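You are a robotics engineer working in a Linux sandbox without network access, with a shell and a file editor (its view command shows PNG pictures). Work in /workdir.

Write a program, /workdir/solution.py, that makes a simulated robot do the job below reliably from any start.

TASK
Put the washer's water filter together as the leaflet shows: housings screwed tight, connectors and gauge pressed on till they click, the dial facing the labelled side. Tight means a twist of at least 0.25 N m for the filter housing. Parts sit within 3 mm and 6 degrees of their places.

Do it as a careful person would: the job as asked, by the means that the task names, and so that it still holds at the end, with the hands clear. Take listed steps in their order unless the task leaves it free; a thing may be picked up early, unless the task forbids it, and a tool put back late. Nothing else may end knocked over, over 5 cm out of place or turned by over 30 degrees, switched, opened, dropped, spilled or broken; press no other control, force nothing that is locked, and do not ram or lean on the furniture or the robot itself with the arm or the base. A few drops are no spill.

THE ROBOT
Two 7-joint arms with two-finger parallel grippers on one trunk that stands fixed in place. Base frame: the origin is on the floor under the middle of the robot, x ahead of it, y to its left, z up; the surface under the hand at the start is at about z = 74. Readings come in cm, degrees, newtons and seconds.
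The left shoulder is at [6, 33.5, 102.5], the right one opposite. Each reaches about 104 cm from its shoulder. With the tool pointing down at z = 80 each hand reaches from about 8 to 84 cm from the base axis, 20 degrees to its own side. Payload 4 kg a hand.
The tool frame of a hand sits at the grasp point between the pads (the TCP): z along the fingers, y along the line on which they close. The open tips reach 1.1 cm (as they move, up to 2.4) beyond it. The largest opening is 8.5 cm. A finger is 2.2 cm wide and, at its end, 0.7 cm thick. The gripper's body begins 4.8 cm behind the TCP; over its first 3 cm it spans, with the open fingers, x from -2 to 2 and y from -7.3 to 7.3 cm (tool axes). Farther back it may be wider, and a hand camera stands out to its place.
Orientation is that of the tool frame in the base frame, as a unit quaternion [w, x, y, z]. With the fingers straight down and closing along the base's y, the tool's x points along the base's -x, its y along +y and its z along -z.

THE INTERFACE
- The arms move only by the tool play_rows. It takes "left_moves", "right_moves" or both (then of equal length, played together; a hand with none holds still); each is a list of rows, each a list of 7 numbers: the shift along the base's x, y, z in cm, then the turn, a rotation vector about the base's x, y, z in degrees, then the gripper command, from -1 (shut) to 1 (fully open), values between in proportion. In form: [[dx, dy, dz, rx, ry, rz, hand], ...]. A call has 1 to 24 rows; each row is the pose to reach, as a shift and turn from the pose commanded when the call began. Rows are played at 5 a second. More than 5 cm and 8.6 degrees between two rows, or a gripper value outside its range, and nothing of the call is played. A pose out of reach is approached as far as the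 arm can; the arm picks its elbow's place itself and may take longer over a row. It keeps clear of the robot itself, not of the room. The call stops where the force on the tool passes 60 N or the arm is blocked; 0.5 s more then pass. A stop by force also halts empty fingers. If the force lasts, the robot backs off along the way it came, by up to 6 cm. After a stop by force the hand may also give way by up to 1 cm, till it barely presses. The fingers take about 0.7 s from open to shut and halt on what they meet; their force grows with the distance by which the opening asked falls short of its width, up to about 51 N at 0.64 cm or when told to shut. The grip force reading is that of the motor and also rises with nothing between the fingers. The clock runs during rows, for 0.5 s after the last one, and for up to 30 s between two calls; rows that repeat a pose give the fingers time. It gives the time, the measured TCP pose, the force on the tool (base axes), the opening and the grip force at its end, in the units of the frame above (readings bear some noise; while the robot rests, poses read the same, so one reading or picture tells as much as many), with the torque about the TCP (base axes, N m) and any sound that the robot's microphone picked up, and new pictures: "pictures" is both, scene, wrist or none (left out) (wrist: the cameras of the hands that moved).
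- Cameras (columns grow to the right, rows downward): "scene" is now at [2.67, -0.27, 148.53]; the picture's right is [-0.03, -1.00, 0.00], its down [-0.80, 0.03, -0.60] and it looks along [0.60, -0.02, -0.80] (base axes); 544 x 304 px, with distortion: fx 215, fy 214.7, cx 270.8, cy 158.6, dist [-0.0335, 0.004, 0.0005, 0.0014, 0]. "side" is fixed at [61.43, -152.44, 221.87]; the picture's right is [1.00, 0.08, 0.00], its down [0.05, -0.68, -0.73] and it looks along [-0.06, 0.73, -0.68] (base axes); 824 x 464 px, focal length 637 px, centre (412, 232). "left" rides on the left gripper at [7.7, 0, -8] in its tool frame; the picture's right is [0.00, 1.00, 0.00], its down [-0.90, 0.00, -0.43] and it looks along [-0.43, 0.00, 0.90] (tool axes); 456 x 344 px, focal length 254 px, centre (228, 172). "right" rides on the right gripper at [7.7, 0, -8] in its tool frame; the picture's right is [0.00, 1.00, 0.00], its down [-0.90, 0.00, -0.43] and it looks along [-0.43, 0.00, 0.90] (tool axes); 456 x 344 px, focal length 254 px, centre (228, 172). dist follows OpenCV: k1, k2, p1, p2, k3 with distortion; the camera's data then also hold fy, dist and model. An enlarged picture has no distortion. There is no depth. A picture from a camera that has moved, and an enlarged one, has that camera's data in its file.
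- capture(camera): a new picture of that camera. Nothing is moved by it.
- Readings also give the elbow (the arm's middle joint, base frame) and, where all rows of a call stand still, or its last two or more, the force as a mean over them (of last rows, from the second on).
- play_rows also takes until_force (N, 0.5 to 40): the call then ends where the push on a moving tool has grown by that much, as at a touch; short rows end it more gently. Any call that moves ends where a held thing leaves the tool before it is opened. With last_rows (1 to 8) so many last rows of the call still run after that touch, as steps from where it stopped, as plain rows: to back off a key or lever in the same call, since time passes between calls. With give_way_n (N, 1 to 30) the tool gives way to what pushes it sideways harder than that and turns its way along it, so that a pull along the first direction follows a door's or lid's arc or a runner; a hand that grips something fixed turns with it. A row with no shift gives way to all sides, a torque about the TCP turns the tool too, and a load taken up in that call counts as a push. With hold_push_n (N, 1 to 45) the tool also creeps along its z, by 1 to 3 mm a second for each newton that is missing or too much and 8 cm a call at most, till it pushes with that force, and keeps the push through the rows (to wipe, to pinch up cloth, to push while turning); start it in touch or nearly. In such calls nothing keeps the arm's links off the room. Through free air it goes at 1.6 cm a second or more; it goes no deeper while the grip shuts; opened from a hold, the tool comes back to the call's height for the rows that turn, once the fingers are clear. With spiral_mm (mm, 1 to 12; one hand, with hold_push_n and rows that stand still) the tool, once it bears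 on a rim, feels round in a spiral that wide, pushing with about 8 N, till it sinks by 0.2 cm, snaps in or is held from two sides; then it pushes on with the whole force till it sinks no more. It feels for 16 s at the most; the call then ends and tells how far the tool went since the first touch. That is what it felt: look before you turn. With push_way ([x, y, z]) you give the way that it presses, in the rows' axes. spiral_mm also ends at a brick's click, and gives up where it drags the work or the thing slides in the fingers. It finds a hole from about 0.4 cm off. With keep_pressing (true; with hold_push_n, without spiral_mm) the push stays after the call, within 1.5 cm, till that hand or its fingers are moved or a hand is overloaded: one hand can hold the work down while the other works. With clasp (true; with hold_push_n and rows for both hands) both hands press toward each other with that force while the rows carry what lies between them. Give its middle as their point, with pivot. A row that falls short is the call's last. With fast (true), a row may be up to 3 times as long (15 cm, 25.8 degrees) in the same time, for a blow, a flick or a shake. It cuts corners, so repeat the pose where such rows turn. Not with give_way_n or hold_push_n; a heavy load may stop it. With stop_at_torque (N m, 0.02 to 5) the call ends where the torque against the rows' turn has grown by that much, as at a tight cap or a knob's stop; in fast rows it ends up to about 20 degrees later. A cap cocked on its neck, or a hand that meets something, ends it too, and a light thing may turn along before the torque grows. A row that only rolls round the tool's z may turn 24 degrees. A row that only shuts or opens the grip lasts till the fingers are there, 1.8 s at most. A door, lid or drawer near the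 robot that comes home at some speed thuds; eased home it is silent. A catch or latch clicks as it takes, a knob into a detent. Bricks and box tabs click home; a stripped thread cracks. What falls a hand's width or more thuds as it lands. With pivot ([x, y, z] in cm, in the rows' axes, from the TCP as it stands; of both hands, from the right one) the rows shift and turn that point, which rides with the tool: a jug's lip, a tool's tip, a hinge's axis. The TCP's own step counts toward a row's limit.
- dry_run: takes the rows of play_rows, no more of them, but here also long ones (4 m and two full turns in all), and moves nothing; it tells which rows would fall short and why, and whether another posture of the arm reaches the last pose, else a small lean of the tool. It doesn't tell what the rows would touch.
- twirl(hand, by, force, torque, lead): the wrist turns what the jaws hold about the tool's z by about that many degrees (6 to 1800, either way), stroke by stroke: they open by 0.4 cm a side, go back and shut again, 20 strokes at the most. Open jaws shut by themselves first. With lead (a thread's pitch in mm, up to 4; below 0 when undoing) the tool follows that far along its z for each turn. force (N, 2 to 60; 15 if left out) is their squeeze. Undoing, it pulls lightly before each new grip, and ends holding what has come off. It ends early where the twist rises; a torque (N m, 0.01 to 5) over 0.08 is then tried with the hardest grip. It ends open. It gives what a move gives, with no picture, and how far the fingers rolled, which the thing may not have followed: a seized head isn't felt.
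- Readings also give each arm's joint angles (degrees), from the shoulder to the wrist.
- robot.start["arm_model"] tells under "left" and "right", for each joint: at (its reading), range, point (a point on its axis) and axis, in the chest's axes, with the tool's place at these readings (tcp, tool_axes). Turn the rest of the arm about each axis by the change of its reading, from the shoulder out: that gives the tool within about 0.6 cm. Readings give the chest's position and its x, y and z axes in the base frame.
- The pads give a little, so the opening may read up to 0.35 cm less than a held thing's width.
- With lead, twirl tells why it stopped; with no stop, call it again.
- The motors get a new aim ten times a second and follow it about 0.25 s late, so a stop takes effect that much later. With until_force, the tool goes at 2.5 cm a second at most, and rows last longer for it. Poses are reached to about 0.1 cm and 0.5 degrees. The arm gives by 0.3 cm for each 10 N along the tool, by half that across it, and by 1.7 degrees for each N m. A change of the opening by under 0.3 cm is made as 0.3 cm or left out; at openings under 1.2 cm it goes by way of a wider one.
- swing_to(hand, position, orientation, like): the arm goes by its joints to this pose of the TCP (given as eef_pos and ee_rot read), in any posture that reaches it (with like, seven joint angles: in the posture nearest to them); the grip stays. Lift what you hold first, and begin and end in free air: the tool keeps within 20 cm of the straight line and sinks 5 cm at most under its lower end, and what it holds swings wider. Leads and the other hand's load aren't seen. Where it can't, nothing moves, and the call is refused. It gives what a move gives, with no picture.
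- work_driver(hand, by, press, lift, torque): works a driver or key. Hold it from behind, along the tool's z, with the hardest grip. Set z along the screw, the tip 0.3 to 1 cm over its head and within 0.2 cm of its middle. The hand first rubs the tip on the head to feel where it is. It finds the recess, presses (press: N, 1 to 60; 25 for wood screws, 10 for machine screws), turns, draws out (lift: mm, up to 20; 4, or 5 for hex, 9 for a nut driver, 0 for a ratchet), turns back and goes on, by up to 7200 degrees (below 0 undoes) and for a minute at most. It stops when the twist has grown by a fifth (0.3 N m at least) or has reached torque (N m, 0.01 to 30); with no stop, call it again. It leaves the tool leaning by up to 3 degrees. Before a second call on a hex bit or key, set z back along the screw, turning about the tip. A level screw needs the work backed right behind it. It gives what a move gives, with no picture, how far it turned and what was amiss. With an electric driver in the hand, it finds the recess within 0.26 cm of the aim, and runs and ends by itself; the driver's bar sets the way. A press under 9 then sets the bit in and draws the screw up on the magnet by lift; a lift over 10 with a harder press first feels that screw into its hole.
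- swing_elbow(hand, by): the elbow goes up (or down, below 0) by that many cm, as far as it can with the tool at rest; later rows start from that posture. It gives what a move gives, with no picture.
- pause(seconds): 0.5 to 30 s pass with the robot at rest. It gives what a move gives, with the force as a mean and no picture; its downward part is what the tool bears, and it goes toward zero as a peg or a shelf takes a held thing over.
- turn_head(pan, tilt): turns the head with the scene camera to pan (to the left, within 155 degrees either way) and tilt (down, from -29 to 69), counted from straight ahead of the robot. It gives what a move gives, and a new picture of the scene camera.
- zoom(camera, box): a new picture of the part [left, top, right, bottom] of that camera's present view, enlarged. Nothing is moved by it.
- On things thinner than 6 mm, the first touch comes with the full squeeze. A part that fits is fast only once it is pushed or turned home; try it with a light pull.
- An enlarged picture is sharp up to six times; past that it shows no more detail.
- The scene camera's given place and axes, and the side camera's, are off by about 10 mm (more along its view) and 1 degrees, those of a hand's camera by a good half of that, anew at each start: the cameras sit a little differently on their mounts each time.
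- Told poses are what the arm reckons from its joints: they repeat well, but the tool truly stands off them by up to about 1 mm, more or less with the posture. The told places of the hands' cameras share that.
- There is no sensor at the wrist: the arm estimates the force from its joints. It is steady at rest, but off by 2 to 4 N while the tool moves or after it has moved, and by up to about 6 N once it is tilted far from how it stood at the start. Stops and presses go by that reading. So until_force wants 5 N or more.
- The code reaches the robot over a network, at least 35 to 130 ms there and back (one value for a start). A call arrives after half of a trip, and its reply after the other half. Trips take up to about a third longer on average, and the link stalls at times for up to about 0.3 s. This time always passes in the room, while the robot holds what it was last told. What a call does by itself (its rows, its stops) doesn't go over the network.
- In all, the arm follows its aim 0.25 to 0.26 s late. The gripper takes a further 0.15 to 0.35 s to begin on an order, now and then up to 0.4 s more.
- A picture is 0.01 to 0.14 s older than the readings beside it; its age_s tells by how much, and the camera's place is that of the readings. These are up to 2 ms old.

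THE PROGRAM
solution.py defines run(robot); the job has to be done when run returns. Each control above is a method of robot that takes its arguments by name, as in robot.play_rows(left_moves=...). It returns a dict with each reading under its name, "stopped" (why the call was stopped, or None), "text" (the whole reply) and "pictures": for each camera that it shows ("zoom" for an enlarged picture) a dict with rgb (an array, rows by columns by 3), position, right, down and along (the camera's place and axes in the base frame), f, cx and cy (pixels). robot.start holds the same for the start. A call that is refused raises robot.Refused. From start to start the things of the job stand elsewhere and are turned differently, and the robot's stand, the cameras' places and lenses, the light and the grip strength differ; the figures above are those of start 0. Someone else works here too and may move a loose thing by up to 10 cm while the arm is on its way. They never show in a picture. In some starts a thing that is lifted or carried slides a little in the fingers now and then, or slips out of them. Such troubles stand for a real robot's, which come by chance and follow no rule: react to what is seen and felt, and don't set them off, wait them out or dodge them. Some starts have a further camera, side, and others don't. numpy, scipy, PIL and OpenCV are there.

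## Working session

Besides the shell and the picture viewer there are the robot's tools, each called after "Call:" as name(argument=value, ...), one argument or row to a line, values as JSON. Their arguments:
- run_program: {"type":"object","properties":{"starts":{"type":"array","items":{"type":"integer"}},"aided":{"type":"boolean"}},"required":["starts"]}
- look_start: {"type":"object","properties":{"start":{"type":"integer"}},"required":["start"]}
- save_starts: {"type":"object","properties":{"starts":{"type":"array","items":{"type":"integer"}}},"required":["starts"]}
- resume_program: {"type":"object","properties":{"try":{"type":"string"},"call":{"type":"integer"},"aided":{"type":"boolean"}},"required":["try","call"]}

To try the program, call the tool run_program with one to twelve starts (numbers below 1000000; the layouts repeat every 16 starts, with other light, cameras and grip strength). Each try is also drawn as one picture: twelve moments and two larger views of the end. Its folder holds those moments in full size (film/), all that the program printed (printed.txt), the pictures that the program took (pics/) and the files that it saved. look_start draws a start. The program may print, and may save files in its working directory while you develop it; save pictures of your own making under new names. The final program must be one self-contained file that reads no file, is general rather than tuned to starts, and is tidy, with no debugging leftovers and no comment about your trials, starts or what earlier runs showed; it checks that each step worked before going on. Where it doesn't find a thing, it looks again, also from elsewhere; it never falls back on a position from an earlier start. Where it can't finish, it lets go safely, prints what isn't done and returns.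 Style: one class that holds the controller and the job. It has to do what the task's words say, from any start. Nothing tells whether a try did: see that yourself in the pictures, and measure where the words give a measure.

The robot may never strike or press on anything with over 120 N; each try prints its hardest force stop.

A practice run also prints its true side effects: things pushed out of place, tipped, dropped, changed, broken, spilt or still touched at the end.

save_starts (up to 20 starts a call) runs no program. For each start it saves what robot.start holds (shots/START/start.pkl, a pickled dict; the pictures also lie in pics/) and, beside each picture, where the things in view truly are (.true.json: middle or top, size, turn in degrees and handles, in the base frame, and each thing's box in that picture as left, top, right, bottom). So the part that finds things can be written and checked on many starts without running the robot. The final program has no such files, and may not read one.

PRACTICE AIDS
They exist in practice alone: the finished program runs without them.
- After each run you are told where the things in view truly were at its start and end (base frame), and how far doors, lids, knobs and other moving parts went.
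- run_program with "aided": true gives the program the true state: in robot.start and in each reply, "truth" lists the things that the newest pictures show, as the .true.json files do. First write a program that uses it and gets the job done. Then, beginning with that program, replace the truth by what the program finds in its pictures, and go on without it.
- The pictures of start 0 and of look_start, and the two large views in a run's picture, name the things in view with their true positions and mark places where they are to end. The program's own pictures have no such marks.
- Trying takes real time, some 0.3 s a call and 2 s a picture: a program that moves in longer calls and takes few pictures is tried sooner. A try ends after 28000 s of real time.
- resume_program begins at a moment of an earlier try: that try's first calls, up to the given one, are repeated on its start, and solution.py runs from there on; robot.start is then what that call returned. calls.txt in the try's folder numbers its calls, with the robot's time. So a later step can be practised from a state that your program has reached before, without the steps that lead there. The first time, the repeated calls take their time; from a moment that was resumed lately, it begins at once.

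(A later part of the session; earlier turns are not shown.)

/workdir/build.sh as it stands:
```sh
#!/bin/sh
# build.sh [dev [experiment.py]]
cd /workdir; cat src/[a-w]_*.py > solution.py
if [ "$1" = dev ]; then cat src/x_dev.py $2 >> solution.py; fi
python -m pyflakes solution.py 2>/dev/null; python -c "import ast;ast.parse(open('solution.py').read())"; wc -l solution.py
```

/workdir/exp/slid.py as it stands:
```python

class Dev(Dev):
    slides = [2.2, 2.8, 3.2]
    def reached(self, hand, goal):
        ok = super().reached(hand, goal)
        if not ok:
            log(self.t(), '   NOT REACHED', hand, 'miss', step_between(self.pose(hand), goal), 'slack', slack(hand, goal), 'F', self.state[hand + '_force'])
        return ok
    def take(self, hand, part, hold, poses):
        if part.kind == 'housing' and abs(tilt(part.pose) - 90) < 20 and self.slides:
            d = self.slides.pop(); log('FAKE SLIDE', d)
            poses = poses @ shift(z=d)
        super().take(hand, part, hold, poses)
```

Call:
run_program(
  starts=[144,120,139,141],
)

```text
start 144: the program ran to its end; ended at 1073 s after 472 calls; force stops 0; side effects: none; picture: runs/038_start144/film.png
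truly, at the start (base frame, cm): sealing ring middle [67.5, 10.7, 75.4], turned -90.0 degrees; sediment cartridge middle [72.0, -33.7, 78.0], turned 159.0 degrees; sealing ring middle [67.5, 2.0, 75.4], turned -90.0 degrees; carbon cartridge middle [78.9, -28.6, 78.0], turned -29.0 degrees; sealing ring middle [67.5, -6.7, 75.4], turned -90.0 degrees; resin cartridge middle [62.5, -31.5, 78.0], turned -56.0 degrees; mesh strainer middle [49.5, -31.3, 75.6], turned 34.0 degrees; filter housing middle [40.3, 6.8, 76.8], turned 65.0 degrees; filter housing middle [58.2, 25.2, 76.8], turned -79.0 degrees; filter housing middle [73.2, 33.5, 76.8], turned 87.0 degrees; inlet connector middle [77.0, -41.1, 75.4], turned 151.0 degrees; outlet connector middle [34.4, -26.0, 75.4], turned -124.0 degrees; pressure gauge middle [41.5, -5.4, 75.0], turned 3.0 degrees
truly, at the end (base frame, cm): sealing ring middle [55.9, 5.1, 76.9], turned -89.0 degrees; sediment cartridge middle [56.0, 5.2, 82.3], turned -149.0 degrees; sealing ring middle [56.0, -3.0, 76.9], turned -59.0 degrees; carbon cartridge middle [56.0, -2.9, 82.3], turned 28.0 degrees; sealing ring middle [56.1, -11.2, 76.9], turned -46.0 degrees; resin cartridge middle [56.0, -11.1, 82.3], turned -41.0 degrees; mesh strainer middle [56.0, 11.6, 79.1], turned 64.0 degrees; filter housing middle [56.0, -11.2, 82.0], turned -38.0 degrees; filter housing middle [56.0, 5.2, 82.0], turned 69.0 degrees; filter housing middle [56.0, -3.0, 82.0], turned -156.0 degrees; inlet connector middle [56.0, 11.6, 80.5], turned -57.0 degrees; outlet connector middle [56.0, -17.6, 80.5], turned 162.0 degrees; pressure gauge middle [56.0, -22.2, 80.1], turned -91.0 degrees
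Looking again, as the left hand missed the housing of the resin stage.
The filter is put together.

start 120: the program ran to its end; ended at 1305 s after 594 calls; force stops 0; side effects: none; picture: runs/038_start120/film.png
truly, at the start (base frame, cm): sealing ring middle [72.5, 15.7, 75.4], turned -90.0 degrees; sediment cartridge middle [75.3, -29.8, 78.0], turned 107.0 degrees; sealing ring middle [72.5, 7.0, 75.4], turned -90.0 degrees; carbon cartridge middle [80.9, 9.0, 78.0], turned -108.0 degrees; sealing ring middle [72.5, -1.7, 75.4], turned -90.0 degrees; resin cartridge middle [49.4, -1.9, 78.0], turned -46.0 degrees; mesh strainer middle [45.1, -18.6, 75.6], turned -22.0 degrees; filter housing middle [68.6, 37.8, 76.8], turned -118.0 degrees; filter housing middle [51.8, 38.8, 76.8], turned 91.0 degrees; filter housing middle [60.2, 26.9, 76.8], turned -173.0 degrees; inlet connector middle [81.7, -31.2, 75.4], turned -91.0 degrees; outlet connector middle [63.7, -34.1, 75.4], turned -119.0 degrees; pressure gauge middle [64.7, -22.9, 75.0], turned -23.0 degrees
truly, at the end (base frame, cm): sealing ring middle [61.1, 10.2, 76.9], turned -133.0 degrees; sediment cartridge middle [61.0, 10.2, 82.3], turned 165.0 degrees; sealing ring middle [61.0, 2.1, 76.9], turned -118.0 degrees; carbon cartridge middle [61.0, 2.0, 82.3], turned -153.0 degrees; sealing ring middle [61.0, -6.2, 76.9], turned -38.0 degrees; resin cartridge middle [61.0, -6.1, 82.3], turned -53.0 degrees; mesh strainer middle [61.0, 16.6, 79.1], turned 98.0 degrees; filter housing middle [61.0, 10.2, 82.0], turned 89.0 degrees; filter housing middle [61.0, 2.0, 82.0], turned -7.0 degrees; filter housing middle [61.0, -6.2, 82.0], turned 135.0 degrees; inlet connector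 middle [61.0, 16.6, 80.5], turned -127.0 degrees; outlet connector middle [61.0, -12.6, 80.5], turned 170.0 degrees; pressure gauge middle [61.0, -17.2, 80.1], turned -90.0 degrees
Looking again, as the housing of the sediment stage slipped out of the fingers.
Looking again, as the housing of the resin stage slipped out of the fingers.
Looking again, as the housing of the resin stage slipped out of the fingers.
Looking again, as the strainer slipped out of the fingers.
The filter is put together.

start 139: the program ran to its end; ended at 1076 s after 450 calls; force stops 0; side effects: none; picture: runs/038_start139/film.png
truly, at the start (base frame, cm): sealing ring middle [67.5, 15.7, 75.4], turned -90.0 degrees; sediment cartridge middle [58.0, -38.6, 78.0], turned 175.0 degrees; sealing ring middle [67.4, 6.7, 75.4], turned -91.0 degrees; carbon cartridge middle [78.2, -29.3, 78.0], turned -14.0 degrees; sealing ring middle [67.5, -1.7, 75.4], turned -90.0 degrees; resin cartridge middle [44.4, -8.6, 78.0], turned -180.0 degrees; mesh strainer middle [68.6, -28.2, 75.6], turned 1.0 degrees; filter housing middle [57.6, 23.3, 76.8], turned -6.0 degrees; filter housing middle [47.3, 33.3, 76.8], turned 49.0 degrees; filter housing middle [44.6, 6.0, 76.8], turned 60.0 degrees; inlet connector middle [41.7, -22.2, 75.4], turned 153.0 degrees; outlet connector middle [39.7, -32.4, 75.4], turned -116.0 degrees; pressure gauge middle [56.8, -23.0, 75.0], turned 80.0 degrees
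truly, at the end (base frame, cm): sealing ring middle [56.0, 10.3, 76.9], turned -107.0 degrees; sediment cartridge middle [56.0, 10.2, 82.3], turned -105.0 degrees; sealing ring middle [56.1, 2.0, 76.9], turned -75.0 degrees; carbon cartridge middle [56.0, 2.0, 82.3], turned 27.0 degrees; sealing ring middle [56.0, -6.2, 76.9], turned -82.0 degrees; resin cartridge middle [56.0, -6.1, 82.3], turned 145.0 degrees; mesh strainer middle [56.0, 16.6, 79.1], turned 179.0 degrees; filter housing middle [56.0, 2.0, 82.0], turned -166.0 degrees; filter housing middle [56.0, 10.2, 82.0], turned 71.0 degrees; filter housing middle [56.0, -6.2, 82.0], turned -62.0 degrees; inlet connector middle [56.0, 16.6, 80.5], turned 122.0 degrees; outlet connector middle [56.0, -12.6, 80.5], turned -87.0 degrees; pressure gauge middle [56.0, -17.2, 80.1], turned -90.0 degrees
The filter is put together.

start 141: the program ran to its end; ended at 1080 s after 454 calls; force stops 0; side effects: none; picture: runs/038_start141/film.png
truly, at the start (base frame, cm): sealing ring middle [72.5, 15.7, 75.4], turned -90.0 degrees; sediment cartridge middle [42.5, -13.3, 78.0], turned -32.0 degrees; sealing ring middle [72.5, 7.0, 75.4], turned -90.0 degrees; carbon cartridge middle [59.5, -33.1, 78.0], turned 28.0 degrees; sealing ring middle [72.5, -1.7, 75.4], turned -90.0 degrees; resin cartridge middle [81.0, -5.9, 78.0], turned -82.0 degrees; mesh strainer middle [45.8, -31.2, 75.6], turned -79.0 degrees; filter housing middle [46.5, 0.5, 76.8], turned -13.0 degrees; filter housing middle [55.7, 36.9, 76.8], turned -11.0 degrees; filter housing middle [73.6, 35.5, 76.8], turned -160.0 degrees; inlet connector middle [76.7, -36.8, 75.4], turned -103.0 degrees; outlet connector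 middle [49.8, -13.4, 75.4], turned -81.0 degrees; pressure gauge middle [65.1, -23.5, 75.1], turned 158.0 degrees
truly, at the end (base frame, cm): sealing ring middle [61.0, 10.2, 76.9], turned -78.0 degrees; sediment cartridge middle [61.0, 10.3, 82.3], turned 59.0 degrees; sealing ring middle [61.1, 2.0, 76.9], turned -129.0 degrees; carbon cartridge middle [61.0, 2.1, 82.3], turned 75.0 degrees; sealing ring middle [60.9, -6.2, 76.9], turned -67.0 degrees; resin cartridge middle [61.0, -6.2, 82.3], turned -41.0 degrees; mesh strainer middle [61.0, 16.6, 79.1], turned -95.0 degrees; filter housing middle [61.0, -6.2, 82.0], turned -83.0 degrees; filter housing middle [61.0, 10.2, 82.0], turned 79.0 degrees; filter housing middle [61.0, 2.0, 82.0], turned 73.0 degrees; inlet connector middle [61.0, 16.6, 80.5], turned -1.0 degrees; outlet connector middle [61.0, -12.6, 80.5], turned 170.0 degrees; pressure gauge middle [61.0, -17.2, 80.1], turned -89.0 degrees
Looking again, as the right hand has no room with the housing of the resin stage.
The filter is put together.
```

```bash
cd /workdir && cp bak/035/solution_clean.py solution.py; grep -h "NOT REACHED" runs/038_start*/log.txt | cut -c1-200; for s in 144 141; do echo == $s; grep -A8 "FAKE SLIDE" runs/038_start$s/log.txt | cut -c1-170; done; echo; grep -B10 -A3 "no room" runs/038_start141/log.txt | cut -c1-190;  echo; grep -B6 -A3 "missed the" runs/038_start144/log.txt | cut -c1-190
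```

```text
== 144
FAKE SLIDE 3.2
[154 t=220]  take w 5.21 gf 39.3 off [ 0.03  0.05  0.03 -0.05 -0.18 -0.13] F [0.4, -0.2, -0.4]
[158 t=225]  load change [-0.   -0.04 -2.51 -0.17  0.02 -0.  ] at [59.96 34.98 79.76] tilt 0 agree 0.38 w 5.21
[160 t=228]    STOP row 4 (left hand): touch [] z 83.34 F [-2.4, 1.2, -0.7] T [-0.11, -0.17, 0.3] {}
[161 t=229]    STOP row 3 (left hand): touch [] z 83.35 F [-3.1, 0.7, -0.2] T [-0.1, -0.15, 0.4] {}
[161 t=229]  feel left 0.97
[163 t=231] PLAN housing of the sediment stage at [60.02 34.97 79.68] tilt 0 left hold 0 w 5.17 seat 0.8s
[166 t=236]  locate at [59.87 35.03 78.86] tilt 0
[170 t=243]  take w 5.12 gf 39.6 off [-0.02  0.07 -0.09  0.02 -0.2   0.24] F [0.9, 0.0, 0.6]
--
FAKE SLIDE 2.8
[193 t=395]  take w 5.15 gf 39.9 off [ 0.02  0.08  0.04 -0.07 -0.11 -0.11] F [-2.4, 1.6, 0.3]
[197 t=400]  load change [ 0.1  -0.04 -2.42 -0.22 -0.61 -0.01] at [65.01 27.97 79.94] tilt 1 agree 0.42 w 5.15
[199 t=403]    STOP row 5 (left hand): touch [] z 83.65 F [0.8, -1.4, -0.7] T [0.17, 0.09, 0.17] {}
[200 t=405]    STOP row 4 (left hand): touch [] z 83.63 F [0.9, -1.6, -0.2] T [0.1, 0.15, 0.15] {}
[200 t=405]  feel left 0.83
[202 t=407] PLAN housing of the carbon stage at [65.   27.98 79.54] tilt 1 left hold 0 w 5.17 seat 0.7s
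[205 t=410]  locate at [65.   28.04 78.88] tilt 1
[210 t=418]  take w 5.12 gf 38.8 off [ 0.01  0.08 -0.04 -0.07 -0.12  0.21] F [-2.0, -0.4, 0.5]
--
FAKE SLIDE 2.2
[233 t=570]  take w 0.0 gf 31.9 off [ 0.    0.07  0.05 -0.33  0.22  0.29] F [-1.8, 2.7, 0.8]
PRINT Looking again, as the left hand missed the housing of the resin stage.
[241 t=583]  inspect None NONE
[254 t=589] stock: leaflet [77.11 -3.19 74.29] missing [] at hou(40,7) str(49,-31) con(77,-41) con(34,-26) gau(41,-5)
[254 t=589] PLAN housing of the resin stage at [39.52  6.96 76.85] tilt 90 left hold 4 w 5.17 [40.    7.   74.03] tilt 0 2.4s
[257 t=599]  locate at [39.61  6.99 76.84] tilt 90
[261 t=605]  take w 5.21 gf 39.6 off [-0.    0.08  0.    0.17 -0.    0.18] F [-2.0, 1.9, 1.1]
[265 t=611]  load change [-0.17  0.08 -0.16  0.44  0.89 -0.01] at [39.86  6.99 82.22] tilt 1 agree 0.59 w 5.21
== 141
FAKE SLIDE 3.2
[155 t=252]  take w 5.19 gf 36.2 off [-0.    0.02  0.07 -0.02 -0.35  0.11] F [-2.3, 1.7, 3.9]
[159 t=263]    SWING 3.8
[161 t=264]  load change [-0.05  0.01 -1.85  0.13  0.3  -0.01] at [59.99 35.05 80.46] tilt 0 agree 0.46 w 5.19
[162 t=266]    STOP row 2 (left hand): touch [] z 83.4 F [-1.8, -1.5, 3.8] T [0.07, 0.3, 0.26] {}
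[163 t=268]    STOP row 2 (left hand): touch [] z 83.39 F [-1.9, -1.3, 3.8] T [0.11, 0.33, 0.27] {}
[163 t=268]  feel left 0.51
[164 t=269]    STOP row 4 (left hand): touch [] z 83.39 F [-1.2, -2.3, 3.7] T [0.03, 0.37, 0.16] {}
[165 t=270]    STOP row 4 (left hand): touch [] z 83.39 F [-0.6, -1.9, 4.0] T [0.01, 0.35, 0.06] {}
--
FAKE SLIDE 2.8
[201 t=445]  take w 5.16 gf 36.4 off [-0.02  0.02  0.04  0.09 -0.21  0.22] F [-0.8, -1.6, -0.2]
[205 t=454]    SWING 2.3
[207 t=455]  load change [-0.02  0.1  -2.72  0.61  0.07 -0.01] at [65.   35.12 79.56] tilt 1 agree 0.72 w 5.16
[209 t=458]  feel left 0.41
[211 t=461] PLAN housing of the carbon stage at [65.04 35.04 79.11] tilt 0 left hold 0 w 5.17 seat 0.6s
[214 t=465]  locate at [65.05 35.06 78.86] tilt 0
[218 t=472]  take w 5.16 gf 36.5 off [ 0.02  0.03 -0.03 -0.08 -0.03  0.18] F [-3.5, -2.3, 0.6]
[222 t=478]  load change [ 0.    0.05 -0.09 -0.25  0.14 -0.  ] at [60.92  2.16 92.59] tilt 0 agree 0.77 w 5.16
--
FAKE SLIDE 2.2
[238 t=608]  take w 6.09 gf 0.0 off [ 2.05 -0.46  7.74  0.26  0.36  0.04] F [1.2, -2.2, -1.4]
PRINT Looking again, as the right hand has no room with the housing of the resin stage.
[245 t=619]  inspect None NONE
[258 t=624] stock: leaflet [85.92  2.56 74.25] missing [] at hou(47,1) str(46,-31) con(77,-37) con(50,-13) gau(65,-23)
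[258 t=624] PLAN housing of the resin stage at [46.55  0.53 76.84] tilt 90 right hold 15 w 5.17 [ 65.   -35.    74.02] tilt 0 2.7s
[261 t=639]  locate at [46.48  0.46 76.83] tilt 90
[265 t=646]  take w 5.16 gf 36.2 off [ 0.02 -0.05  0.01 -0.1  -0.07 -0.41] F [1.4, -1.7, -0.7]
[269 t=655]    SWING 2.2

[222 t=478]  load change [ 0.    0.05 -0.09 -0.25  0.14 -0.  ] at [60.92  2.16 92.59] tilt 0 agree 0.77 w 5.16
[222 t=478]  seat [60.97  2.09 77.22] [-0.  0.]
[229 t=555]    twirl 1200 990.0 6 None
[230 t=580]    twirl 200 71.0 3 the twist at the wrist rose to the torque asked for
[231 t=592]    twirl 200 0.0 2 the twist at the wrist rose to the torque asked for
[233 t=594]  inspect (array([ 0.03, -0.03,  0.16]), np.float64(0.69)) at [60.96  2.   82.21] tilt 1
[233 t=594] PLAN housing of the resin stage at [46.54  0.54 76.84] tilt 90 right hold 15 w 5.17 [ 65.   -35.    74.02] tilt 0 2.7s
[238 t=608]  locate at [46.48  0.51 76.82] tilt 90
FAKE SLIDE 2.2
[238 t=608]  take w 6.09 gf 0.0 off [ 2.05 -0.46  7.74  0.26  0.36  0.04] F [1.2, -2.2, -1.4]
PRINT Looking again, as the right hand has no room with the housing of the resin stage.
[245 t=619]  inspect None NONE
[258 t=624] stock: leaflet [85.92  2.56 74.25] missing [] at hou(47,1) str(46,-31) con(77,-37) con(50,-13) gau(65,-23)
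[258 t=624] PLAN housing of the resin stage at [46.55  0.53 76.84] tilt 90 right hold 15 w 5.17 [ 65.   -35.    74.02] tilt 0 2.7s

[224 t=556]    twirl 200 0.0 2 the twist at the wrist rose to the torque asked for
[226 t=557]  inspect (array([-0.01, -0.03,  0.19]), np.float64(0.71)) at [55.92 -3.05 82.25] tilt 1
[226 t=557] PLAN housing of the resin stage at [40.23  6.87 76.85] tilt 90 left hold 4 w 5.17 [40.    7.   74.03] tilt 0 2.4s
[229 t=564]  locate at [40.3   6.85 76.84] tilt 90
FAKE SLIDE 2.2
[233 t=570]  take w 0.0 gf 31.9 off [ 0.    0.07  0.05 -0.33  0.22  0.29] F [-1.8, 2.7, 0.8]
PRINT Looking again, as the left hand missed the housing of the resin stage.
[241 t=583]  inspect None NONE
[254 t=589] stock: leaflet [77.11 -3.19 74.29] missing [] at hou(40,7) str(49,-31) con(77,-41) con(34,-26) gau(41,-5)
[254 t=589] PLAN housing of the resin stage at [39.52  6.96 76.85] tilt 90 left hold 4 w 5.17 [40.    7.   74.03] tilt 0 2.4s
```

```bash
cd /workdir && ./build.sh && mkdir -p bak/039 && cp src/* bak/039/ && cp solution.py bak/039/solution_clean.py && diff bak/035/solution_clean.py solution.py
```

```text
1654 solution.py
1427c1427
<         self.travel(hand, shift(z=2.5) @ goal @ self.load.pose)
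---
>         self.travel(hand, shift(z=3.5) @ goal @ self.load.pose)
1429c1429
<         self.move(hand, shift(z=1) @ goal @ self.load.pose)
---
>         self.feel(hand, shift(z=1) @ goal @ self.load.pose)
```

Call:
run_program(
  starts=[149,150,152,153,154,155,156,157,158,159,160,161],
)

```text
start 149: the program ran to its end; ended at 1038 s after 431 calls; force stops 0; side effects: none; picture: runs/039_start149/film.png
truly, at the start (base frame, cm): sealing ring middle [67.5, 20.7, 75.4], turned -90.0 degrees; sediment cartridge middle [42.6, -11.7, 78.0], turned -28.0 degrees; sealing ring middle [67.5, 12.0, 75.4], turned -90.0 degrees; carbon cartridge middle [62.1, -29.6, 78.0], turned -25.0 degrees; sealing ring middle [67.5, 3.3, 75.4], turned -90.0 degrees; resin cartridge middle [59.3, -21.5, 78.0], turned 100.0 degrees; mesh strainer middle [47.3, -6.1, 75.6], turned -65.0 degrees; filter housing middle [39.2, 24.8, 76.8], turned -10.0 degrees; filter housing middle [57.7, 51.6, 76.8], turned 87.0 degrees; filter housing middle [61.6, 38.1, 76.8], turned 106.0 degrees; inlet connector middle [82.5, -18.3, 75.4], turned -145.0 degrees; outlet connector middle [41.7, 3.6, 75.4], turned -90.0 degrees; pressure gauge middle [77.7, -0.1, 75.0], turned -1.0 degrees
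truly, at the end (base frame, cm): sealing ring middle [56.0, 15.2, 76.9], turned -123.0 degrees; sediment cartridge middle [56.0, 15.2, 82.3], turned -32.0 degrees; sealing ring middle [56.0, 6.9, 76.9], turned -73.0 degrees; carbon cartridge middle [56.0, 7.0, 82.3], turned -44.0 degrees; sealing ring middle [56.1, -1.3, 76.9], turned -89.0 degrees; resin cartridge middle [56.0, -1.2, 82.3], turned 105.0 degrees; mesh strainer middle [56.0, 21.6, 79.1], turned -5.0 degrees; filter housing middle [56.0, -1.2, 82.0], turned 81.0 degrees; filter housing middle [56.0, 15.2, 82.0], turned 81.0 degrees; filter housing middle [56.0, 7.0, 82.0], turned -148.0 degrees; inlet connector middle [56.0, 21.6, 80.5], turned 169.0 degrees; outlet connector middle [56.0, -7.6, 80.5], turned 93.0 degrees; pressure gauge middle [56.0, -12.2, 80.1], turned -90.0 degrees
The filter is put together.

start 150: the program ran to its end; ended at 1216 s after 578 calls; force stops 0; side effects: ut filter inlet on the floor; picture: runs/039_start150/film.png
truly, at the start (base frame, cm): sealing ring middle [67.5, 15.7, 75.4], turned -90.0 degrees; sediment cartridge middle [71.2, -41.6, 78.0], turned 176.0 degrees; sealing ring middle [67.5, 7.0, 75.4], turned -90.0 degrees; carbon cartridge middle [56.9, -41.2, 78.0], turned -164.0 degrees; sealing ring middle [67.5, -1.7, 75.4], turned -90.0 degrees; resin cartridge middle [47.1, -27.2, 78.0], turned 42.0 degrees; mesh strainer middle [64.6, -36.5, 75.6], turned 42.0 degrees; filter housing middle [43.9, 9.9, 76.8], turned -50.0 degrees; filter housing middle [59.0, 30.2, 76.8], turned 103.0 degrees; filter housing middle [77.3, 30.0, 76.8], turned 50.0 degrees; inlet connector middle [77.1, -34.4, 75.4], turned 38.0 degrees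; outlet connector middle [36.5, -4.8, 75.4], turned 40.0 degrees; pressure gauge middle [58.1, -27.5, 75.0], turned 37.0 degrees; leaflet middle [91.6, 0.8, 87.3], turned -90.0 degrees
truly, at the end (base frame, cm): sealing ring middle [56.0, 10.3, 76.9], turned -104.0 degrees; sediment cartridge middle [56.0, 10.2, 82.3], turned -151.0 degrees; sealing ring middle [56.0, 1.9, 76.9], turned -82.0 degrees; carbon cartridge middle [56.0, 2.0, 82.3], turned -167.0 degrees; sealing ring middle [56.0, -6.2, 76.9], turned -79.0 degrees; resin cartridge middle [56.0, -6.1, 82.3], turned 60.0 degrees; mesh strainer middle [56.0, 16.6, 79.1], turned -124.0 degrees; filter housing middle [56.0, -6.2, 82.0], turned -129.0 degrees; filter housing middle [56.0, 2.0, 82.0], turned 179.0 degrees; filter housing middle [56.0, 10.2, 82.0], turned -178.0 degrees; inlet connector middle [63.3, 59.3, 1.4], turned 47.0 degrees; outlet connector middle [36.5, -4.8, 75.4], turned 40.0 degrees; pressure gauge middle [58.1, -27.5, 75.0], turned 37.0 degrees
Looking again, as the housing of the sediment stage slipped out of the fingers.
Looking again, as the inlet connector slipped out of the fingers.
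Looking again, as the inlet connector is not to be seen.
Looking again, as the inlet connector is not to be seen.
Looking again, as the inlet connector is not to be seen.
Stopped, as the inlet connector could not be fitted.
Not fitted: inlet connector, outlet connector, gauge.

start 152: the program ran to its end; ended at 1041 s after 449 calls; force stops 0; side effects: none; picture: runs/039_start152/film.png
truly, at the start (base frame, cm): sealing ring middle [72.5, 15.7, 75.4], turned -90.0 degrees; sediment cartridge middle [75.3, -29.8, 78.0], turned 107.0 degrees; sealing ring middle [72.5, 7.0, 75.4], turned -90.0 degrees; carbon cartridge middle [80.9, 9.0, 78.0], turned -108.0 degrees; sealing ring middle [72.5, -1.7, 75.4], turned -90.0 degrees; resin cartridge middle [49.4, -1.9, 78.0], turned -46.0 degrees; mesh strainer middle [45.1, -18.6, 75.6], turned -22.0 degrees; filter housing middle [68.6, 37.8, 76.8], turned -118.0 degrees; filter housing middle [51.8, 38.8, 76.8], turned 91.0 degrees; filter housing middle [60.2, 26.9, 76.8], turned -173.0 degrees; inlet connector middle [81.7, -31.2, 75.4], turned -91.0 degrees; outlet connector middle [63.7, -34.1, 75.4], turned -119.0 degrees; pressure gauge middle [64.7, -22.9, 75.0], turned -23.0 degrees
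truly, at the end (base frame, cm): sealing ring middle [61.0, 10.2, 76.9], turned -109.0 degrees; sediment cartridge middle [61.0, 10.2, 82.3], turned 117.0 degrees; sealing ring middle [61.0, 2.1, 76.9], turned -127.0 degrees; carbon cartridge middle [61.0, 2.1, 82.3], turned -156.0 degrees; sealing ring middle [61.0, -6.1, 76.9], turned -47.0 degrees; resin cartridge middle [61.0, -6.2, 82.3], turned -63.0 degrees; mesh strainer middle [61.0, 16.6, 79.1], turned 37.0 degrees; filter housing middle [61.0, 10.2, 82.1], turned 95.0 degrees; filter housing middle [61.0, 2.0, 82.0], turned 100.0 degrees; filter housing middle [61.0, -6.2, 82.0], turned 49.0 degrees; inlet connector middle [61.0, 16.6, 80.5], turned -144.0 degrees; outlet connector middle [61.0, -12.6, 80.5], turned 100.0 degrees; pressure gauge middle [61.0, -17.2, 80.1], turned -90.0 degrees
The filter is put together.

start 153: the program ran to its end; ended at 1156 s after 532 calls; force stops 0; side effects: none; picture: runs/039_start153/film.png
truly, at the start (base frame, cm): sealing ring middle [72.5, 5.7, 75.4], turned -90.0 degrees; sediment cartridge middle [79.6, -23.3, 78.0], turned -106.0 degrees; sealing ring middle [72.5, -3.0, 75.4], turned -90.0 degrees; carbon cartridge middle [45.5, -38.6, 78.0], turned 44.0 degrees; sealing ring middle [72.5, -11.7, 75.4], turned -90.0 degrees; resin cartridge middle [68.5, -41.9, 78.0], turned 9.0 degrees; mesh strainer middle [86.6, -49.9, 75.6], turned -128.0 degrees; filter housing middle [49.3, -5.4, 76.8], turned 109.0 degrees; filter housing middle [68.8, 20.6, 76.8], turned 50.0 degrees; filter housing middle [49.7, 23.8, 76.8], turned -114.0 degrees; inlet connector middle [80.9, -40.1, 75.4], turned 145.0 degrees; outlet connector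 middle [56.5, -49.2, 75.4], turned -23.0 degrees; pressure gauge middle [45.0, -16.8, 75.0], turned 132.0 degrees
truly, at the end (base frame, cm): sealing ring middle [61.0, 0.3, 76.9], turned -130.0 degrees; sediment cartridge middle [61.0, 0.2, 82.3], turned -62.0 degrees; sealing ring middle [61.0, -8.1, 76.9], turned -73.0 degrees; carbon cartridge middle [61.0, -8.0, 82.3], turned 41.0 degrees; sealing ring middle [61.0, -16.2, 76.9], turned -72.0 degrees; resin cartridge middle [61.0, -16.1, 82.3], turned 21.0 degrees; mesh strainer middle [61.0, 6.6, 79.1], turned 8.0 degrees; filter housing middle [61.0, -16.2, 82.0], turned -40.0 degrees; filter housing middle [61.0, -8.0, 82.0], turned 55.0 degrees; filter housing middle [61.0, 0.2, 82.0], turned 54.0 degrees; inlet connector middle [61.0, 6.6, 80.5], turned -10.0 degrees; outlet connector middle [61.1, -22.6, 80.5], turned -86.0 degrees; pressure gauge middle [61.0, -27.2, 80.1], turned -90.0 degrees
The filter is put together.

start 154: the program ran to its end; ended at 1206 s after 545 calls; force stops 0; side effects: none; picture: runs/039_start154/film.png
truly, at the start (base frame, cm): sealing ring middle [72.5, 15.7, 75.4], turned -90.0 degrees; sediment cartridge middle [79.2, -12.5, 78.0], turned 155.0 degrees; sealing ring middle [72.5, 7.0, 75.4], turned -90.0 degrees; carbon cartridge middle [69.5, -29.4, 78.0], turned -72.0 degrees; sealing ring middle [72.5, -1.7, 75.4], turned -90.0 degrees; resin cartridge middle [59.3, -25.9, 78.0], turned 159.0 degrees; mesh strainer middle [45.5, -21.0, 75.6], turned -125.0 degrees; filter housing middle [46.6, 15.5, 76.8], turned -40.0 degrees; filter housing middle [63.2, 29.3, 76.8], turned 108.0 degrees; filter housing middle [75.1, 32.2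, 76.8], turned 47.0 degrees; inlet connector middle [78.6, -29.2, 75.4], turned 18.0 degrees; outlet connector middle [86.5, -34.5, 75.4], turned -1.0 degrees; pressure gauge middle [82.7, -20.8, 75.0], turned 157.0 degrees
truly, at the end (base frame, cm): sealing ring middle [61.0, 10.3, 76.9], turned -106.0 degrees; sediment cartridge middle [61.0, 10.2, 82.3], turned -161.0 degrees; carbon cartridge middle [61.0, 2.0, 82.3], turned -59.0 degrees; sealing ring middle [61.0, -6.2, 76.9], turned -38.0 degrees; resin cartridge middle [61.0, -6.2, 82.3], turned 171.0 degrees; filter housing middle [61.0, -6.2, 82.0], turned -88.0 degrees; filter housing middle [61.0, 2.0, 82.0], turned -27.0 degrees; filter housing middle [61.0, 10.2, 82.0], turned 132.0 degrees; inlet connector middle [61.0, 16.6, 80.5], turned -113.0 degrees; outlet connector middle [61.0, -12.6, 80.5], turned -141.0 degrees; pressure gauge middle [61.0, -17.2, 80.1], turned -90.0 degrees
Looking again, as the outlet connector slipped out of the fingers.
Looking again, as the outlet connector slipped out of the fingers.
The filter is put together.

start 155: the program ran to its end; ended at 1091 s after 464 calls; force stops 0; side effects: none; picture: runs/039_start155/film.png
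truly, at the start (base frame, cm): sealing ring middle [67.5, 15.7, 75.4], turned -90.0 degrees; sediment cartridge middle [58.0, -38.6, 78.0], turned 175.0 degrees; sealing ring middle [67.4, 6.7, 75.4], turned -91.0 degrees; carbon cartridge middle [78.2, -29.3, 78.0], turned -14.0 degrees; sealing ring middle [67.5, -1.7, 75.4], turned -90.0 degrees; resin cartridge middle [44.4, -8.6, 78.0], turned -180.0 degrees; mesh strainer middle [68.6, -28.2, 75.6], turned 1.0 degrees; filter housing middle [57.6, 23.3, 76.8], turned -6.0 degrees; filter housing middle [47.3, 33.3, 76.8], turned 49.0 degrees; filter housing middle [44.6, 6.0, 76.8], turned 60.0 degrees; inlet connector middle [41.7, -22.2, 75.4], turned 153.0 degrees; outlet connector middle [39.7, -32.4, 75.4], turned -116.0 degrees; pressure gauge middle [56.8, -23.0, 75.0], turned 80.0 degrees
truly, at the end (base frame, cm): sealing ring middle [55.9, 10.2, 76.9], turned -118.0 degrees; sediment cartridge middle [56.0, 10.2, 82.3], turned 163.0 degrees; sealing ring middle [56.1, 2.0, 76.9], turned -88.0 degrees; carbon cartridge middle [56.0, 2.0, 82.3], turned 90.0 degrees; sealing ring middle [56.1, -6.1, 76.9], turned -73.0 degrees; resin cartridge middle [56.0, -6.2, 82.3], turned 141.0 degrees; mesh strainer middle [56.0, 16.6, 79.1], turned -164.0 degrees; filter housing middle [56.0, 2.0, 82.0], turned 130.0 degrees; filter housing middle [56.0, 10.2, 82.0], turned 81.0 degrees; filter housing middle [56.0, -6.2, 82.0], turned -80.0 degrees; inlet connector middle [56.0, 16.6, 80.5], turned 125.0 degrees; outlet connector middle [56.0, -12.6, 80.5], turned -106.0 degrees; pressure gauge middle [56.0, -17.2, 80.1], turned -90.0 degrees
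The filter is put together.

start 156: the program ran to its end; ended at 1153 s after 506 calls; force stops 0; side effects: none; picture: runs/039_start156/film.png
truly, at the start (base frame, cm): sealing ring middle [67.5, 10.7, 75.4], turned -90.0 degrees; sediment cartridge middle [48.2, -31.5, 78.0], turned 79.0 degrees; sealing ring middle [67.5, 2.0, 75.4], turned -90.0 degrees; carbon cartridge middle [56.9, -41.9, 78.0], turned 167.0 degrees; sealing ring middle [67.5, -6.7, 75.4], turned -90.0 degrees; resin cartridge middle [58.8, -34.5, 78.0], turned -37.0 degrees; mesh strainer middle [61.5, -27.3, 75.6], turned 23.0 degrees; filter housing middle [68.8, 42.3, 76.8], turned -172.0 degrees; filter housing middle [75.1, 17.8, 76.8], turned 79.0 degrees; filter housing middle [75.7, 29.6, 76.8], turned -2.0 degrees; inlet connector middle [75.3, -10.2, 75.4], turned 151.0 degrees; outlet connector middle [42.9, -23.5, 75.4], turned -145.0 degrees; pressure gauge middle [67.2, -41.7, 75.0], turned -67.0 degrees
truly, at the end (base frame, cm): sealing ring middle [56.0, 5.1, 76.9], turned -86.0 degrees; sediment cartridge middle [56.0, 5.2, 82.3], turned 81.0 degrees; sealing ring middle [56.0, -3.0, 76.9], turned -63.0 degrees; carbon cartridge middle [56.0, -3.0, 82.3], turned -162.0 degrees; sealing ring middle [56.1, -11.1, 76.9], turned -49.0 degrees; resin cartridge middle [56.0, -11.1, 82.3], turned -15.0 degrees; mesh strainer middle [56.0, 11.6, 79.1], turned 83.0 degrees; filter housing middle [56.0, 5.2, 82.0], turned 89.0 degrees; filter housing middle [56.0, -11.2, 82.0], turned 76.0 degrees; filter housing middle [56.0, -3.0, 82.0], turned 147.0 degrees; inlet connector middle [56.0, 11.6, 80.5], turned 55.0 degrees; outlet connector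 middle [56.0, -17.6, 80.5], turned 39.0 degrees; pressure gauge middle [56.0, -22.2, 80.1], turned -90.0 degrees
Looking again, as the housing of the carbon stage slipped out of the fingers.
Looking again, as the inlet connector slipped out of the fingers.
The filter is put together.

start 157: the program ran to its end; ended at 1019 s after 436 calls; force stops 0; side effects: none; picture: runs/039_start157/film.png
truly, at the start (base frame, cm): sealing ring middle [72.5, 15.7, 75.4], turned -90.0 degrees; sediment cartridge middle [42.5, -13.3, 78.0], turned -32.0 degrees; sealing ring middle [72.5, 7.0, 75.4], turned -90.0 degrees; carbon cartridge middle [59.5, -33.1, 78.0], turned 28.0 degrees; sealing ring middle [72.5, -1.7, 75.4], turned -90.0 degrees; resin cartridge middle [81.0, -5.9, 78.0], turned -82.0 degrees; mesh strainer middle [45.8, -31.2, 75.6], turned -79.0 degrees; filter housing middle [46.5, 0.5, 76.8], turned -13.0 degrees; filter housing middle [55.7, 36.9, 76.8], turned -11.0 degrees; filter housing middle [73.6, 35.5, 76.8], turned -160.0 degrees; inlet connector middle [76.7, -36.8, 75.4], turned -103.0 degrees; outlet connector middle [49.8, -13.4, 75.4], turned -81.0 degrees; pressure gauge middle [65.1, -23.5, 75.1], turned 158.0 degrees
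truly, at the end (base frame, cm): sealing ring middle [61.0, 10.3, 76.9], turned -116.0 degrees; sediment cartridge middle [61.0, 10.2, 82.3], turned -140.0 degrees; sealing ring middle [61.0, 2.1, 76.9], turned -145.0 degrees; carbon cartridge middle [61.0, 2.0, 82.3], turned 62.0 degrees; sealing ring middle [61.0, -6.2, 76.9], turned -33.0 degrees; resin cartridge middle [61.0, -6.2, 82.3], turned -35.0 degrees; mesh strainer middle [61.0, 16.6, 79.1], turned -110.0 degrees; filter housing middle [61.0, -6.2, 82.0], turned -76.0 degrees; filter housing middle [61.0, 10.2, 82.0], turned 84.0 degrees; filter housing middle [61.0, 2.0, 82.0], turned 74.0 degrees; inlet connector middle [61.0, 16.6, 80.5], turned -2.0 degrees; outlet connector middle [61.0, -12.6, 80.5], turned 106.0 degrees; pressure gauge middle [61.0, -17.2, 80.1], turned -90.0 degrees
The filter is put together.

start 158: the program ran to its end; ended at 1174 s after 591 calls; force stops 0; side effects: none; picture: runs/039_start158/film.png
truly, at the start (base frame, cm): sealing ring middle [72.5, 15.7, 75.4], turned -90.0 degrees; sediment cartridge middle [57.9, -28.2, 78.0], turned -23.0 degrees; sealing ring middle [72.5, 7.0, 75.4], turned -90.0 degrees; carbon cartridge middle [86.5, -32.5, 78.0], turned -65.0 degrees; sealing ring middle [72.5, -1.7, 75.4], turned -90.0 degrees; resin cartridge middle [42.5, -20.1, 78.0], turned -95.0 degrees; mesh strainer middle [63.7, -43.2, 75.6], turned 39.0 degrees; filter housing middle [38.6, 6.5, 76.8], turned -65.0 degrees; filter housing middle [55.6, 26.1, 76.8], turned -160.0 degrees; filter housing middle [85.0, 29.6, 76.8], turned 45.0 degrees; inlet connector middle [60.9, -37.1, 75.4], turned 118.0 degrees; outlet connector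 middle [50.3, -12.6, 75.4], turned -114.0 degrees; pressure gauge middle [48.1, -3.9, 75.0], turned 70.0 degrees
truly, at the end (base frame, cm): sealing ring middle [60.9, 10.2, 76.9], turned -114.0 degrees; sediment cartridge middle [61.0, 10.2, 82.3], turned -89.0 degrees; carbon cartridge middle [61.0, 2.1, 82.3], turned -3.0 degrees; sealing ring middle [61.0, -6.3, 76.9], turned -40.0 degrees; resin cartridge middle [61.0, -6.1, 82.3], turned -110.0 degrees; filter housing middle [61.0, -6.2, 82.0], turned 76.0 degrees; filter housing middle [61.0, 10.2, 82.0], turned 61.0 degrees; filter housing middle [61.0, 2.0, 82.0], turned 132.0 degrees; inlet connector middle [60.9, -37.1, 75.4], turned 118.0 degrees; outlet connector middle [50.3, -12.6, 75.4], turned -114.0 degrees; pressure gauge middle [48.1, -3.9, 75.0], turned 70.0 degrees
Looking again, as the carbon cartridge slipped out of the fingers.
Looking again, as the strainer slipped out of the fingers.
Looking again, as the strainer is not to be seen.
Looking again, as the strainer is not to be seen.
Looking again, as the strainer is not to be seen.
Stopped, as the strainer could not be fitted.
Not fitted: strainer, inlet connector, outlet connector, gauge.

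start 159: the program ran to its end; ended at 1066 s after 440 calls; force stops 0; side effects: none; picture: runs/039_start159/film.png
truly, at the start (base frame, cm): sealing ring middle [72.5, 5.7, 75.4], turned -90.0 degrees; sediment cartridge middle [47.3, -21.2, 78.0], turned 47.0 degrees; sealing ring middle [72.5, -3.0, 75.4], turned -90.0 degrees; carbon cartridge middle [80.2, -40.8, 78.0], turned 121.0 degrees; sealing ring middle [72.4, -11.9, 75.4], turned -90.0 degrees; resin cartridge middle [80.1, -32.5, 78.0], turned -124.0 degrees; mesh strainer middle [54.1, -11.2, 74.7], turned -90.0 degrees; filter housing middle [67.2, 21.3, 76.8], turned -112.0 degrees; filter housing middle [41.6, 13.8, 76.8], turned 107.0 degrees; filter housing middle [53.8, 19.0, 76.8], turned 162.0 degrees; inlet connector middle [56.4, -52.5, 75.4], turned -96.0 degrees; outlet connector middle [40.0, -22.9, 75.4], turned 88.0 degrees; pressure gauge middle [46.1, -4.8, 75.0], turned -136.0 degrees
truly, at the end (base frame, cm): sealing ring middle [61.0, 0.3, 76.9], turned -116.0 degrees; sediment cartridge middle [61.0, 0.3, 82.3], turned 24.0 degrees; sealing ring middle [61.0, -8.1, 76.9], turned -74.0 degrees; carbon cartridge middle [61.0, -7.9, 82.3], turned 167.0 degrees; sealing ring middle [61.1, -16.2, 76.9], turned -48.0 degrees; resin cartridge middle [61.0, -16.1, 82.3], turned -75.0 degrees; mesh strainer middle [61.0, 6.6, 79.1], turned -19.0 degrees; filter housing middle [61.0, 0.2, 82.0], turned 74.0 degrees; filter housing middle [61.0, -16.2, 82.0], turned -44.0 degrees; filter housing middle [61.0, -8.0, 82.0], turned -46.0 degrees; inlet connector middle [61.0, 6.6, 80.5], turned -16.0 degrees; outlet connector middle [61.0, -22.6, 80.5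], turned -88.0 degrees; pressure gauge middle [61.0, -27.2, 80.1], turned -90.0 degrees
The filter is put together.

start 160: the program ran to its end; ended at 1102 s after 486 calls; force stops 0; side effects: none; picture: runs/039_start160/film.png
truly, at the start (base frame, cm): sealing ring middle [67.5, 10.7, 75.4], turned -90.0 degrees; sediment cartridge middle [72.0, -33.7, 78.0], turned 159.0 degrees; sealing ring middle [67.5, 2.0, 75.4], turned -90.0 degrees; carbon cartridge middle [78.9, -28.6, 78.0], turned -29.0 degrees; sealing ring middle [67.5, -6.7, 75.4], turned -90.0 degrees; resin cartridge middle [62.5, -31.5, 78.0], turned -56.0 degrees; mesh strainer middle [49.5, -31.3, 75.6], turned 34.0 degrees; filter housing middle [40.3, 6.8, 76.8], turned 65.0 degrees; filter housing middle [58.2, 25.2, 76.8], turned -79.0 degrees; filter housing middle [73.2, 33.5, 76.8], turned 87.0 degrees; outlet connector middle [34.4, -26.0, 75.4], turned -124.0 degrees; pressure gauge middle [41.5, -5.4, 75.0], turned 3.0 degrees
truly, at the end (base frame, cm): sealing ring middle [55.9, 5.2, 76.9], turned -90.0 degrees; sediment cartridge middle [56.0, 5.3, 82.3], turned 179.0 degrees; carbon cartridge middle [56.0, -3.0, 82.3], turned 30.0 degrees; resin cartridge middle [56.0, -11.2, 82.3], turned -24.0 degrees; mesh strainer middle [56.0, 11.6, 79.1], turned 131.0 degrees; filter housing middle [56.0, -11.2, 82.0], turned -47.0 degrees; filter housing middle [56.0, 5.2, 82.0], turned 89.0 degrees; filter housing middle [56.0, -3.0, 82.0], turned -156.0 degrees; inlet connector middle [56.1, 11.6, 80.5], turned -165.0 degrees; outlet connector middle [56.0, -17.6, 80.5], turned 154.0 degrees; pressure gauge middle [56.0, -22.2, 80.1], turned -89.0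 degrees
Looking again, as the inlet connector slipped out of the fingers.
The filter is put together.

start 161: the program ran to its end; ended at 1070 s after 450 calls; force stops 0; side effects: none; picture: runs/039_start161/film.png
truly, at the start (base frame, cm): sealing ring middle [67.5, 20.7, 75.4], turned -90.0 degrees; sediment cartridge middle [42.6, -33.0, 78.0], turned 127.0 degrees; sealing ring middle [67.5, 12.0, 75.4], turned -90.0 degrees; carbon cartridge middle [53.5, -21.5, 78.0], turned 104.0 degrees; sealing ring middle [67.5, 3.3, 75.4], turned -90.0 degrees; resin cartridge middle [66.1, -22.1, 78.0], turned -103.0 degrees; mesh strainer middle [61.5, -38.1, 75.6], turned -144.0 degrees; filter housing middle [40.5, 23.7, 76.8], turned 35.0 degrees; filter housing middle [47.5, 40.7, 76.8], turned 19.0 degrees; filter housing middle [69.5, 47.7, 76.8], turned -111.0 degrees; inlet connector middle [82.2, -13.3, 75.4], turned 175.0 degrees; outlet connector middle [53.2, -30.6, 75.4], turned -85.0 degrees; pressure gauge middle [35.8, -16.1, 75.0], turned -163.0 degrees; leaflet middle [88.5, 16.0, 87.3], turned -74.0 degrees
truly, at the end (base frame, cm): sealing ring middle [55.9, 15.3, 76.9], turned -113.0 degrees; sediment cartridge middle [56.0, 15.2, 82.3], turned 116.0 degrees; sealing ring middle [55.9, 7.0, 76.9], turned -110.0 degrees; carbon cartridge middle [56.0, 7.0, 82.3], turned 110.0 degrees; sealing ring middle [56.1, -1.2, 76.9], turned -89.0 degrees; resin cartridge middle [56.0, -1.2, 82.3], turned -90.0 degrees; mesh strainer middle [56.0, 21.6, 79.1], turned -144.0 degrees; filter housing middle [56.0, -1.2, 82.0], turned 73.0 degrees; filter housing middle [56.0, 7.0, 82.0], turned 72.0 degrees; filter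 housing middle [56.0, 15.2, 82.0], turned 75.0 degrees; inlet connector middle [56.0, 21.6, 80.5], turned 109.0 degrees; outlet connector middle [56.1, -7.6, 80.5], turned 78.0 degrees; pressure gauge middle [56.0, -12.2, 80.1], turned -90.0 degrees
Looking again, as the outlet connector slipped out of the fingers.
The filter is put together.
```

```bash
cd /workdir; ls runs/039_start158/film runs/039_start150/film; ls runs/039_start158/pics | grep png | tail -110 | tr '\n' ' '; cat tools/slips.py | head -40; cat tools/tile.py
```

```text
runs/039_start150/film:
00_0s.png
01_53s.png
02_88s.png
03_132s.png
04_188s.png
05_259s.png
06_356s.png
07_564s.png
08_868s.png
09_981s.png
10_1120s.png
11_1216s.png

runs/039_start158/film:
00_0s.png
01_40s.png
02_87s.png
03_111s.png
04_161s.png
05_231s.png
06_331s.png
07_523s.png
08_843s.png
09_936s.png
10_1073s.png
11_1174s.png
198_right.png 204_right.png 207_right.png 216_right.png 222_right.png 230_left.png 239_left.png 247_left.png 255_left.png 269_left.png 274_left.png 284_left.png 295_left.png 305_left.png 312_left.png 321_left.png 335_left.png 340_right.png 350_right.png 358_right.png 366_right.png 378_right.png 384_right.png 398_left.png 401_scene.png 402_zoom.png 403_zoom.png 404_zoom.png 405_zoom.png 406_zoom.png 407_zoom.png 408_zoom.png 409_zoom.png 410_zoom.png 411_zoom.png 415_left.png 419_left.png 428_right.png 433_right.png 436_scene.png 437_zoom.png 438_zoom.png 439_zoom.png 440_zoom.png 441_zoom.png 442_zoom.png 443_zoom.png 444_zoom.png 445_zoom.png 446_zoom.png 450_left.png 454_left.png 458_left.png 462_left.png 466_left.png 470_left.png 476_right.png 481_right.png 485_right.png 489_right.png 493_right.png 497_right.png 503_left.png 506_scene.png 507_zoom.png 508_zoom.png 509_zoom.png 510_zoom.png 511_zoom.png 512_zoom.png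 513_zoom.png 514_zoom.png 515_zoom.png 516_zoom.png 520_left.png 524_left.png 528_left.png 532_left.png 536_left.png 540_left.png 546_right.png 550_right.png 555_right.png 559_right.png 563_right.png 567_right.png 573_left.png 576_scene.png 577_zoom.png 578_zoom.png 579_zoom.png 580_zoom.png 581_zoom.png 582_zoom.png 583_zoom.png 584_zoom.png 585_zoom.png 586_zoom.png 590_left.png 594_left.png 598_left.png 602_left.png 606_left.png 610_left.png 616_right.png 620_right.png 624_right.png 628_right.png 633_right.png 637_right.png import re,glob,sys,numpy as np
for pat in sys.argv[1:]:
  for f in sorted(glob.glob('/workdir/runs/'+pat+'/log.txt')):
    L=open(f).read().split('\n'); src=None
    for i,l in enumerate(L):
        k=re.search(r'PLAN .* at \[([^\]]*)\] tilt (\d+)',l)
        if k: src=(np.array(k[1].split(),float).round(0)[:2],k[2], 'seat' if ' seat ' in l else 'down')
        m=re.search(r'CALLFAIL \S+ the (.*) slipped.* at \[(.*)\]',l)
        if m:
            p=np.array(eval(m[2])); out='?'
            for n in L[i+1:]:
                k=re.search(r'PLAN .* at \[([^\]]*)\] tilt (\d+)',n)
                if k: q=np.array(k[1].split(),float); out=f'{q.round(0)[:2]} t{k[2]} dist {np.hypot(*(q-p)[:2]):.0f}' if m[1] in n else 'seat'; break
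                if 'not to be seen' in n: out='LOST'; break
            print(f.split('/')[-2].replace('_start',':'),m[1][:14].ljust(14),*src,p.round(0),out)
import sys, numpy as np
from PIL import Image, ImageDraw
def tile(files, out, cols=2, scale=1.0, label=True):
    ims=[Image.open(f).convert('RGB') if isinstance(f,str) else Image.fromarray(f) for f in files]
    ims=[i.resize((int(i.width*scale),int(i.height*scale)),Image.LANCZOS) for i in ims]
    w=max(i.width for i in ims);h=max(i.height for i in ims)
    rows=(len(ims)+cols-1)//cols
    o=Image.new('RGB',(w*cols,h*rows))
    for k,i in enumerate(ims):
        if label and isinstance(files[k],str):
            ImageDraw.Draw(i).text((2,2),files[k].split('/')[-1] if label is True else files[k],fill=(255,0,255))
        o.paste(i,((k%cols)*w,(k//cols)*h))
    o.save(out)
if __name__=='__main__':
    tile(sys.argv[4:],sys.argv[1],int(sys.argv[2]),float(sys.argv[3]))
```

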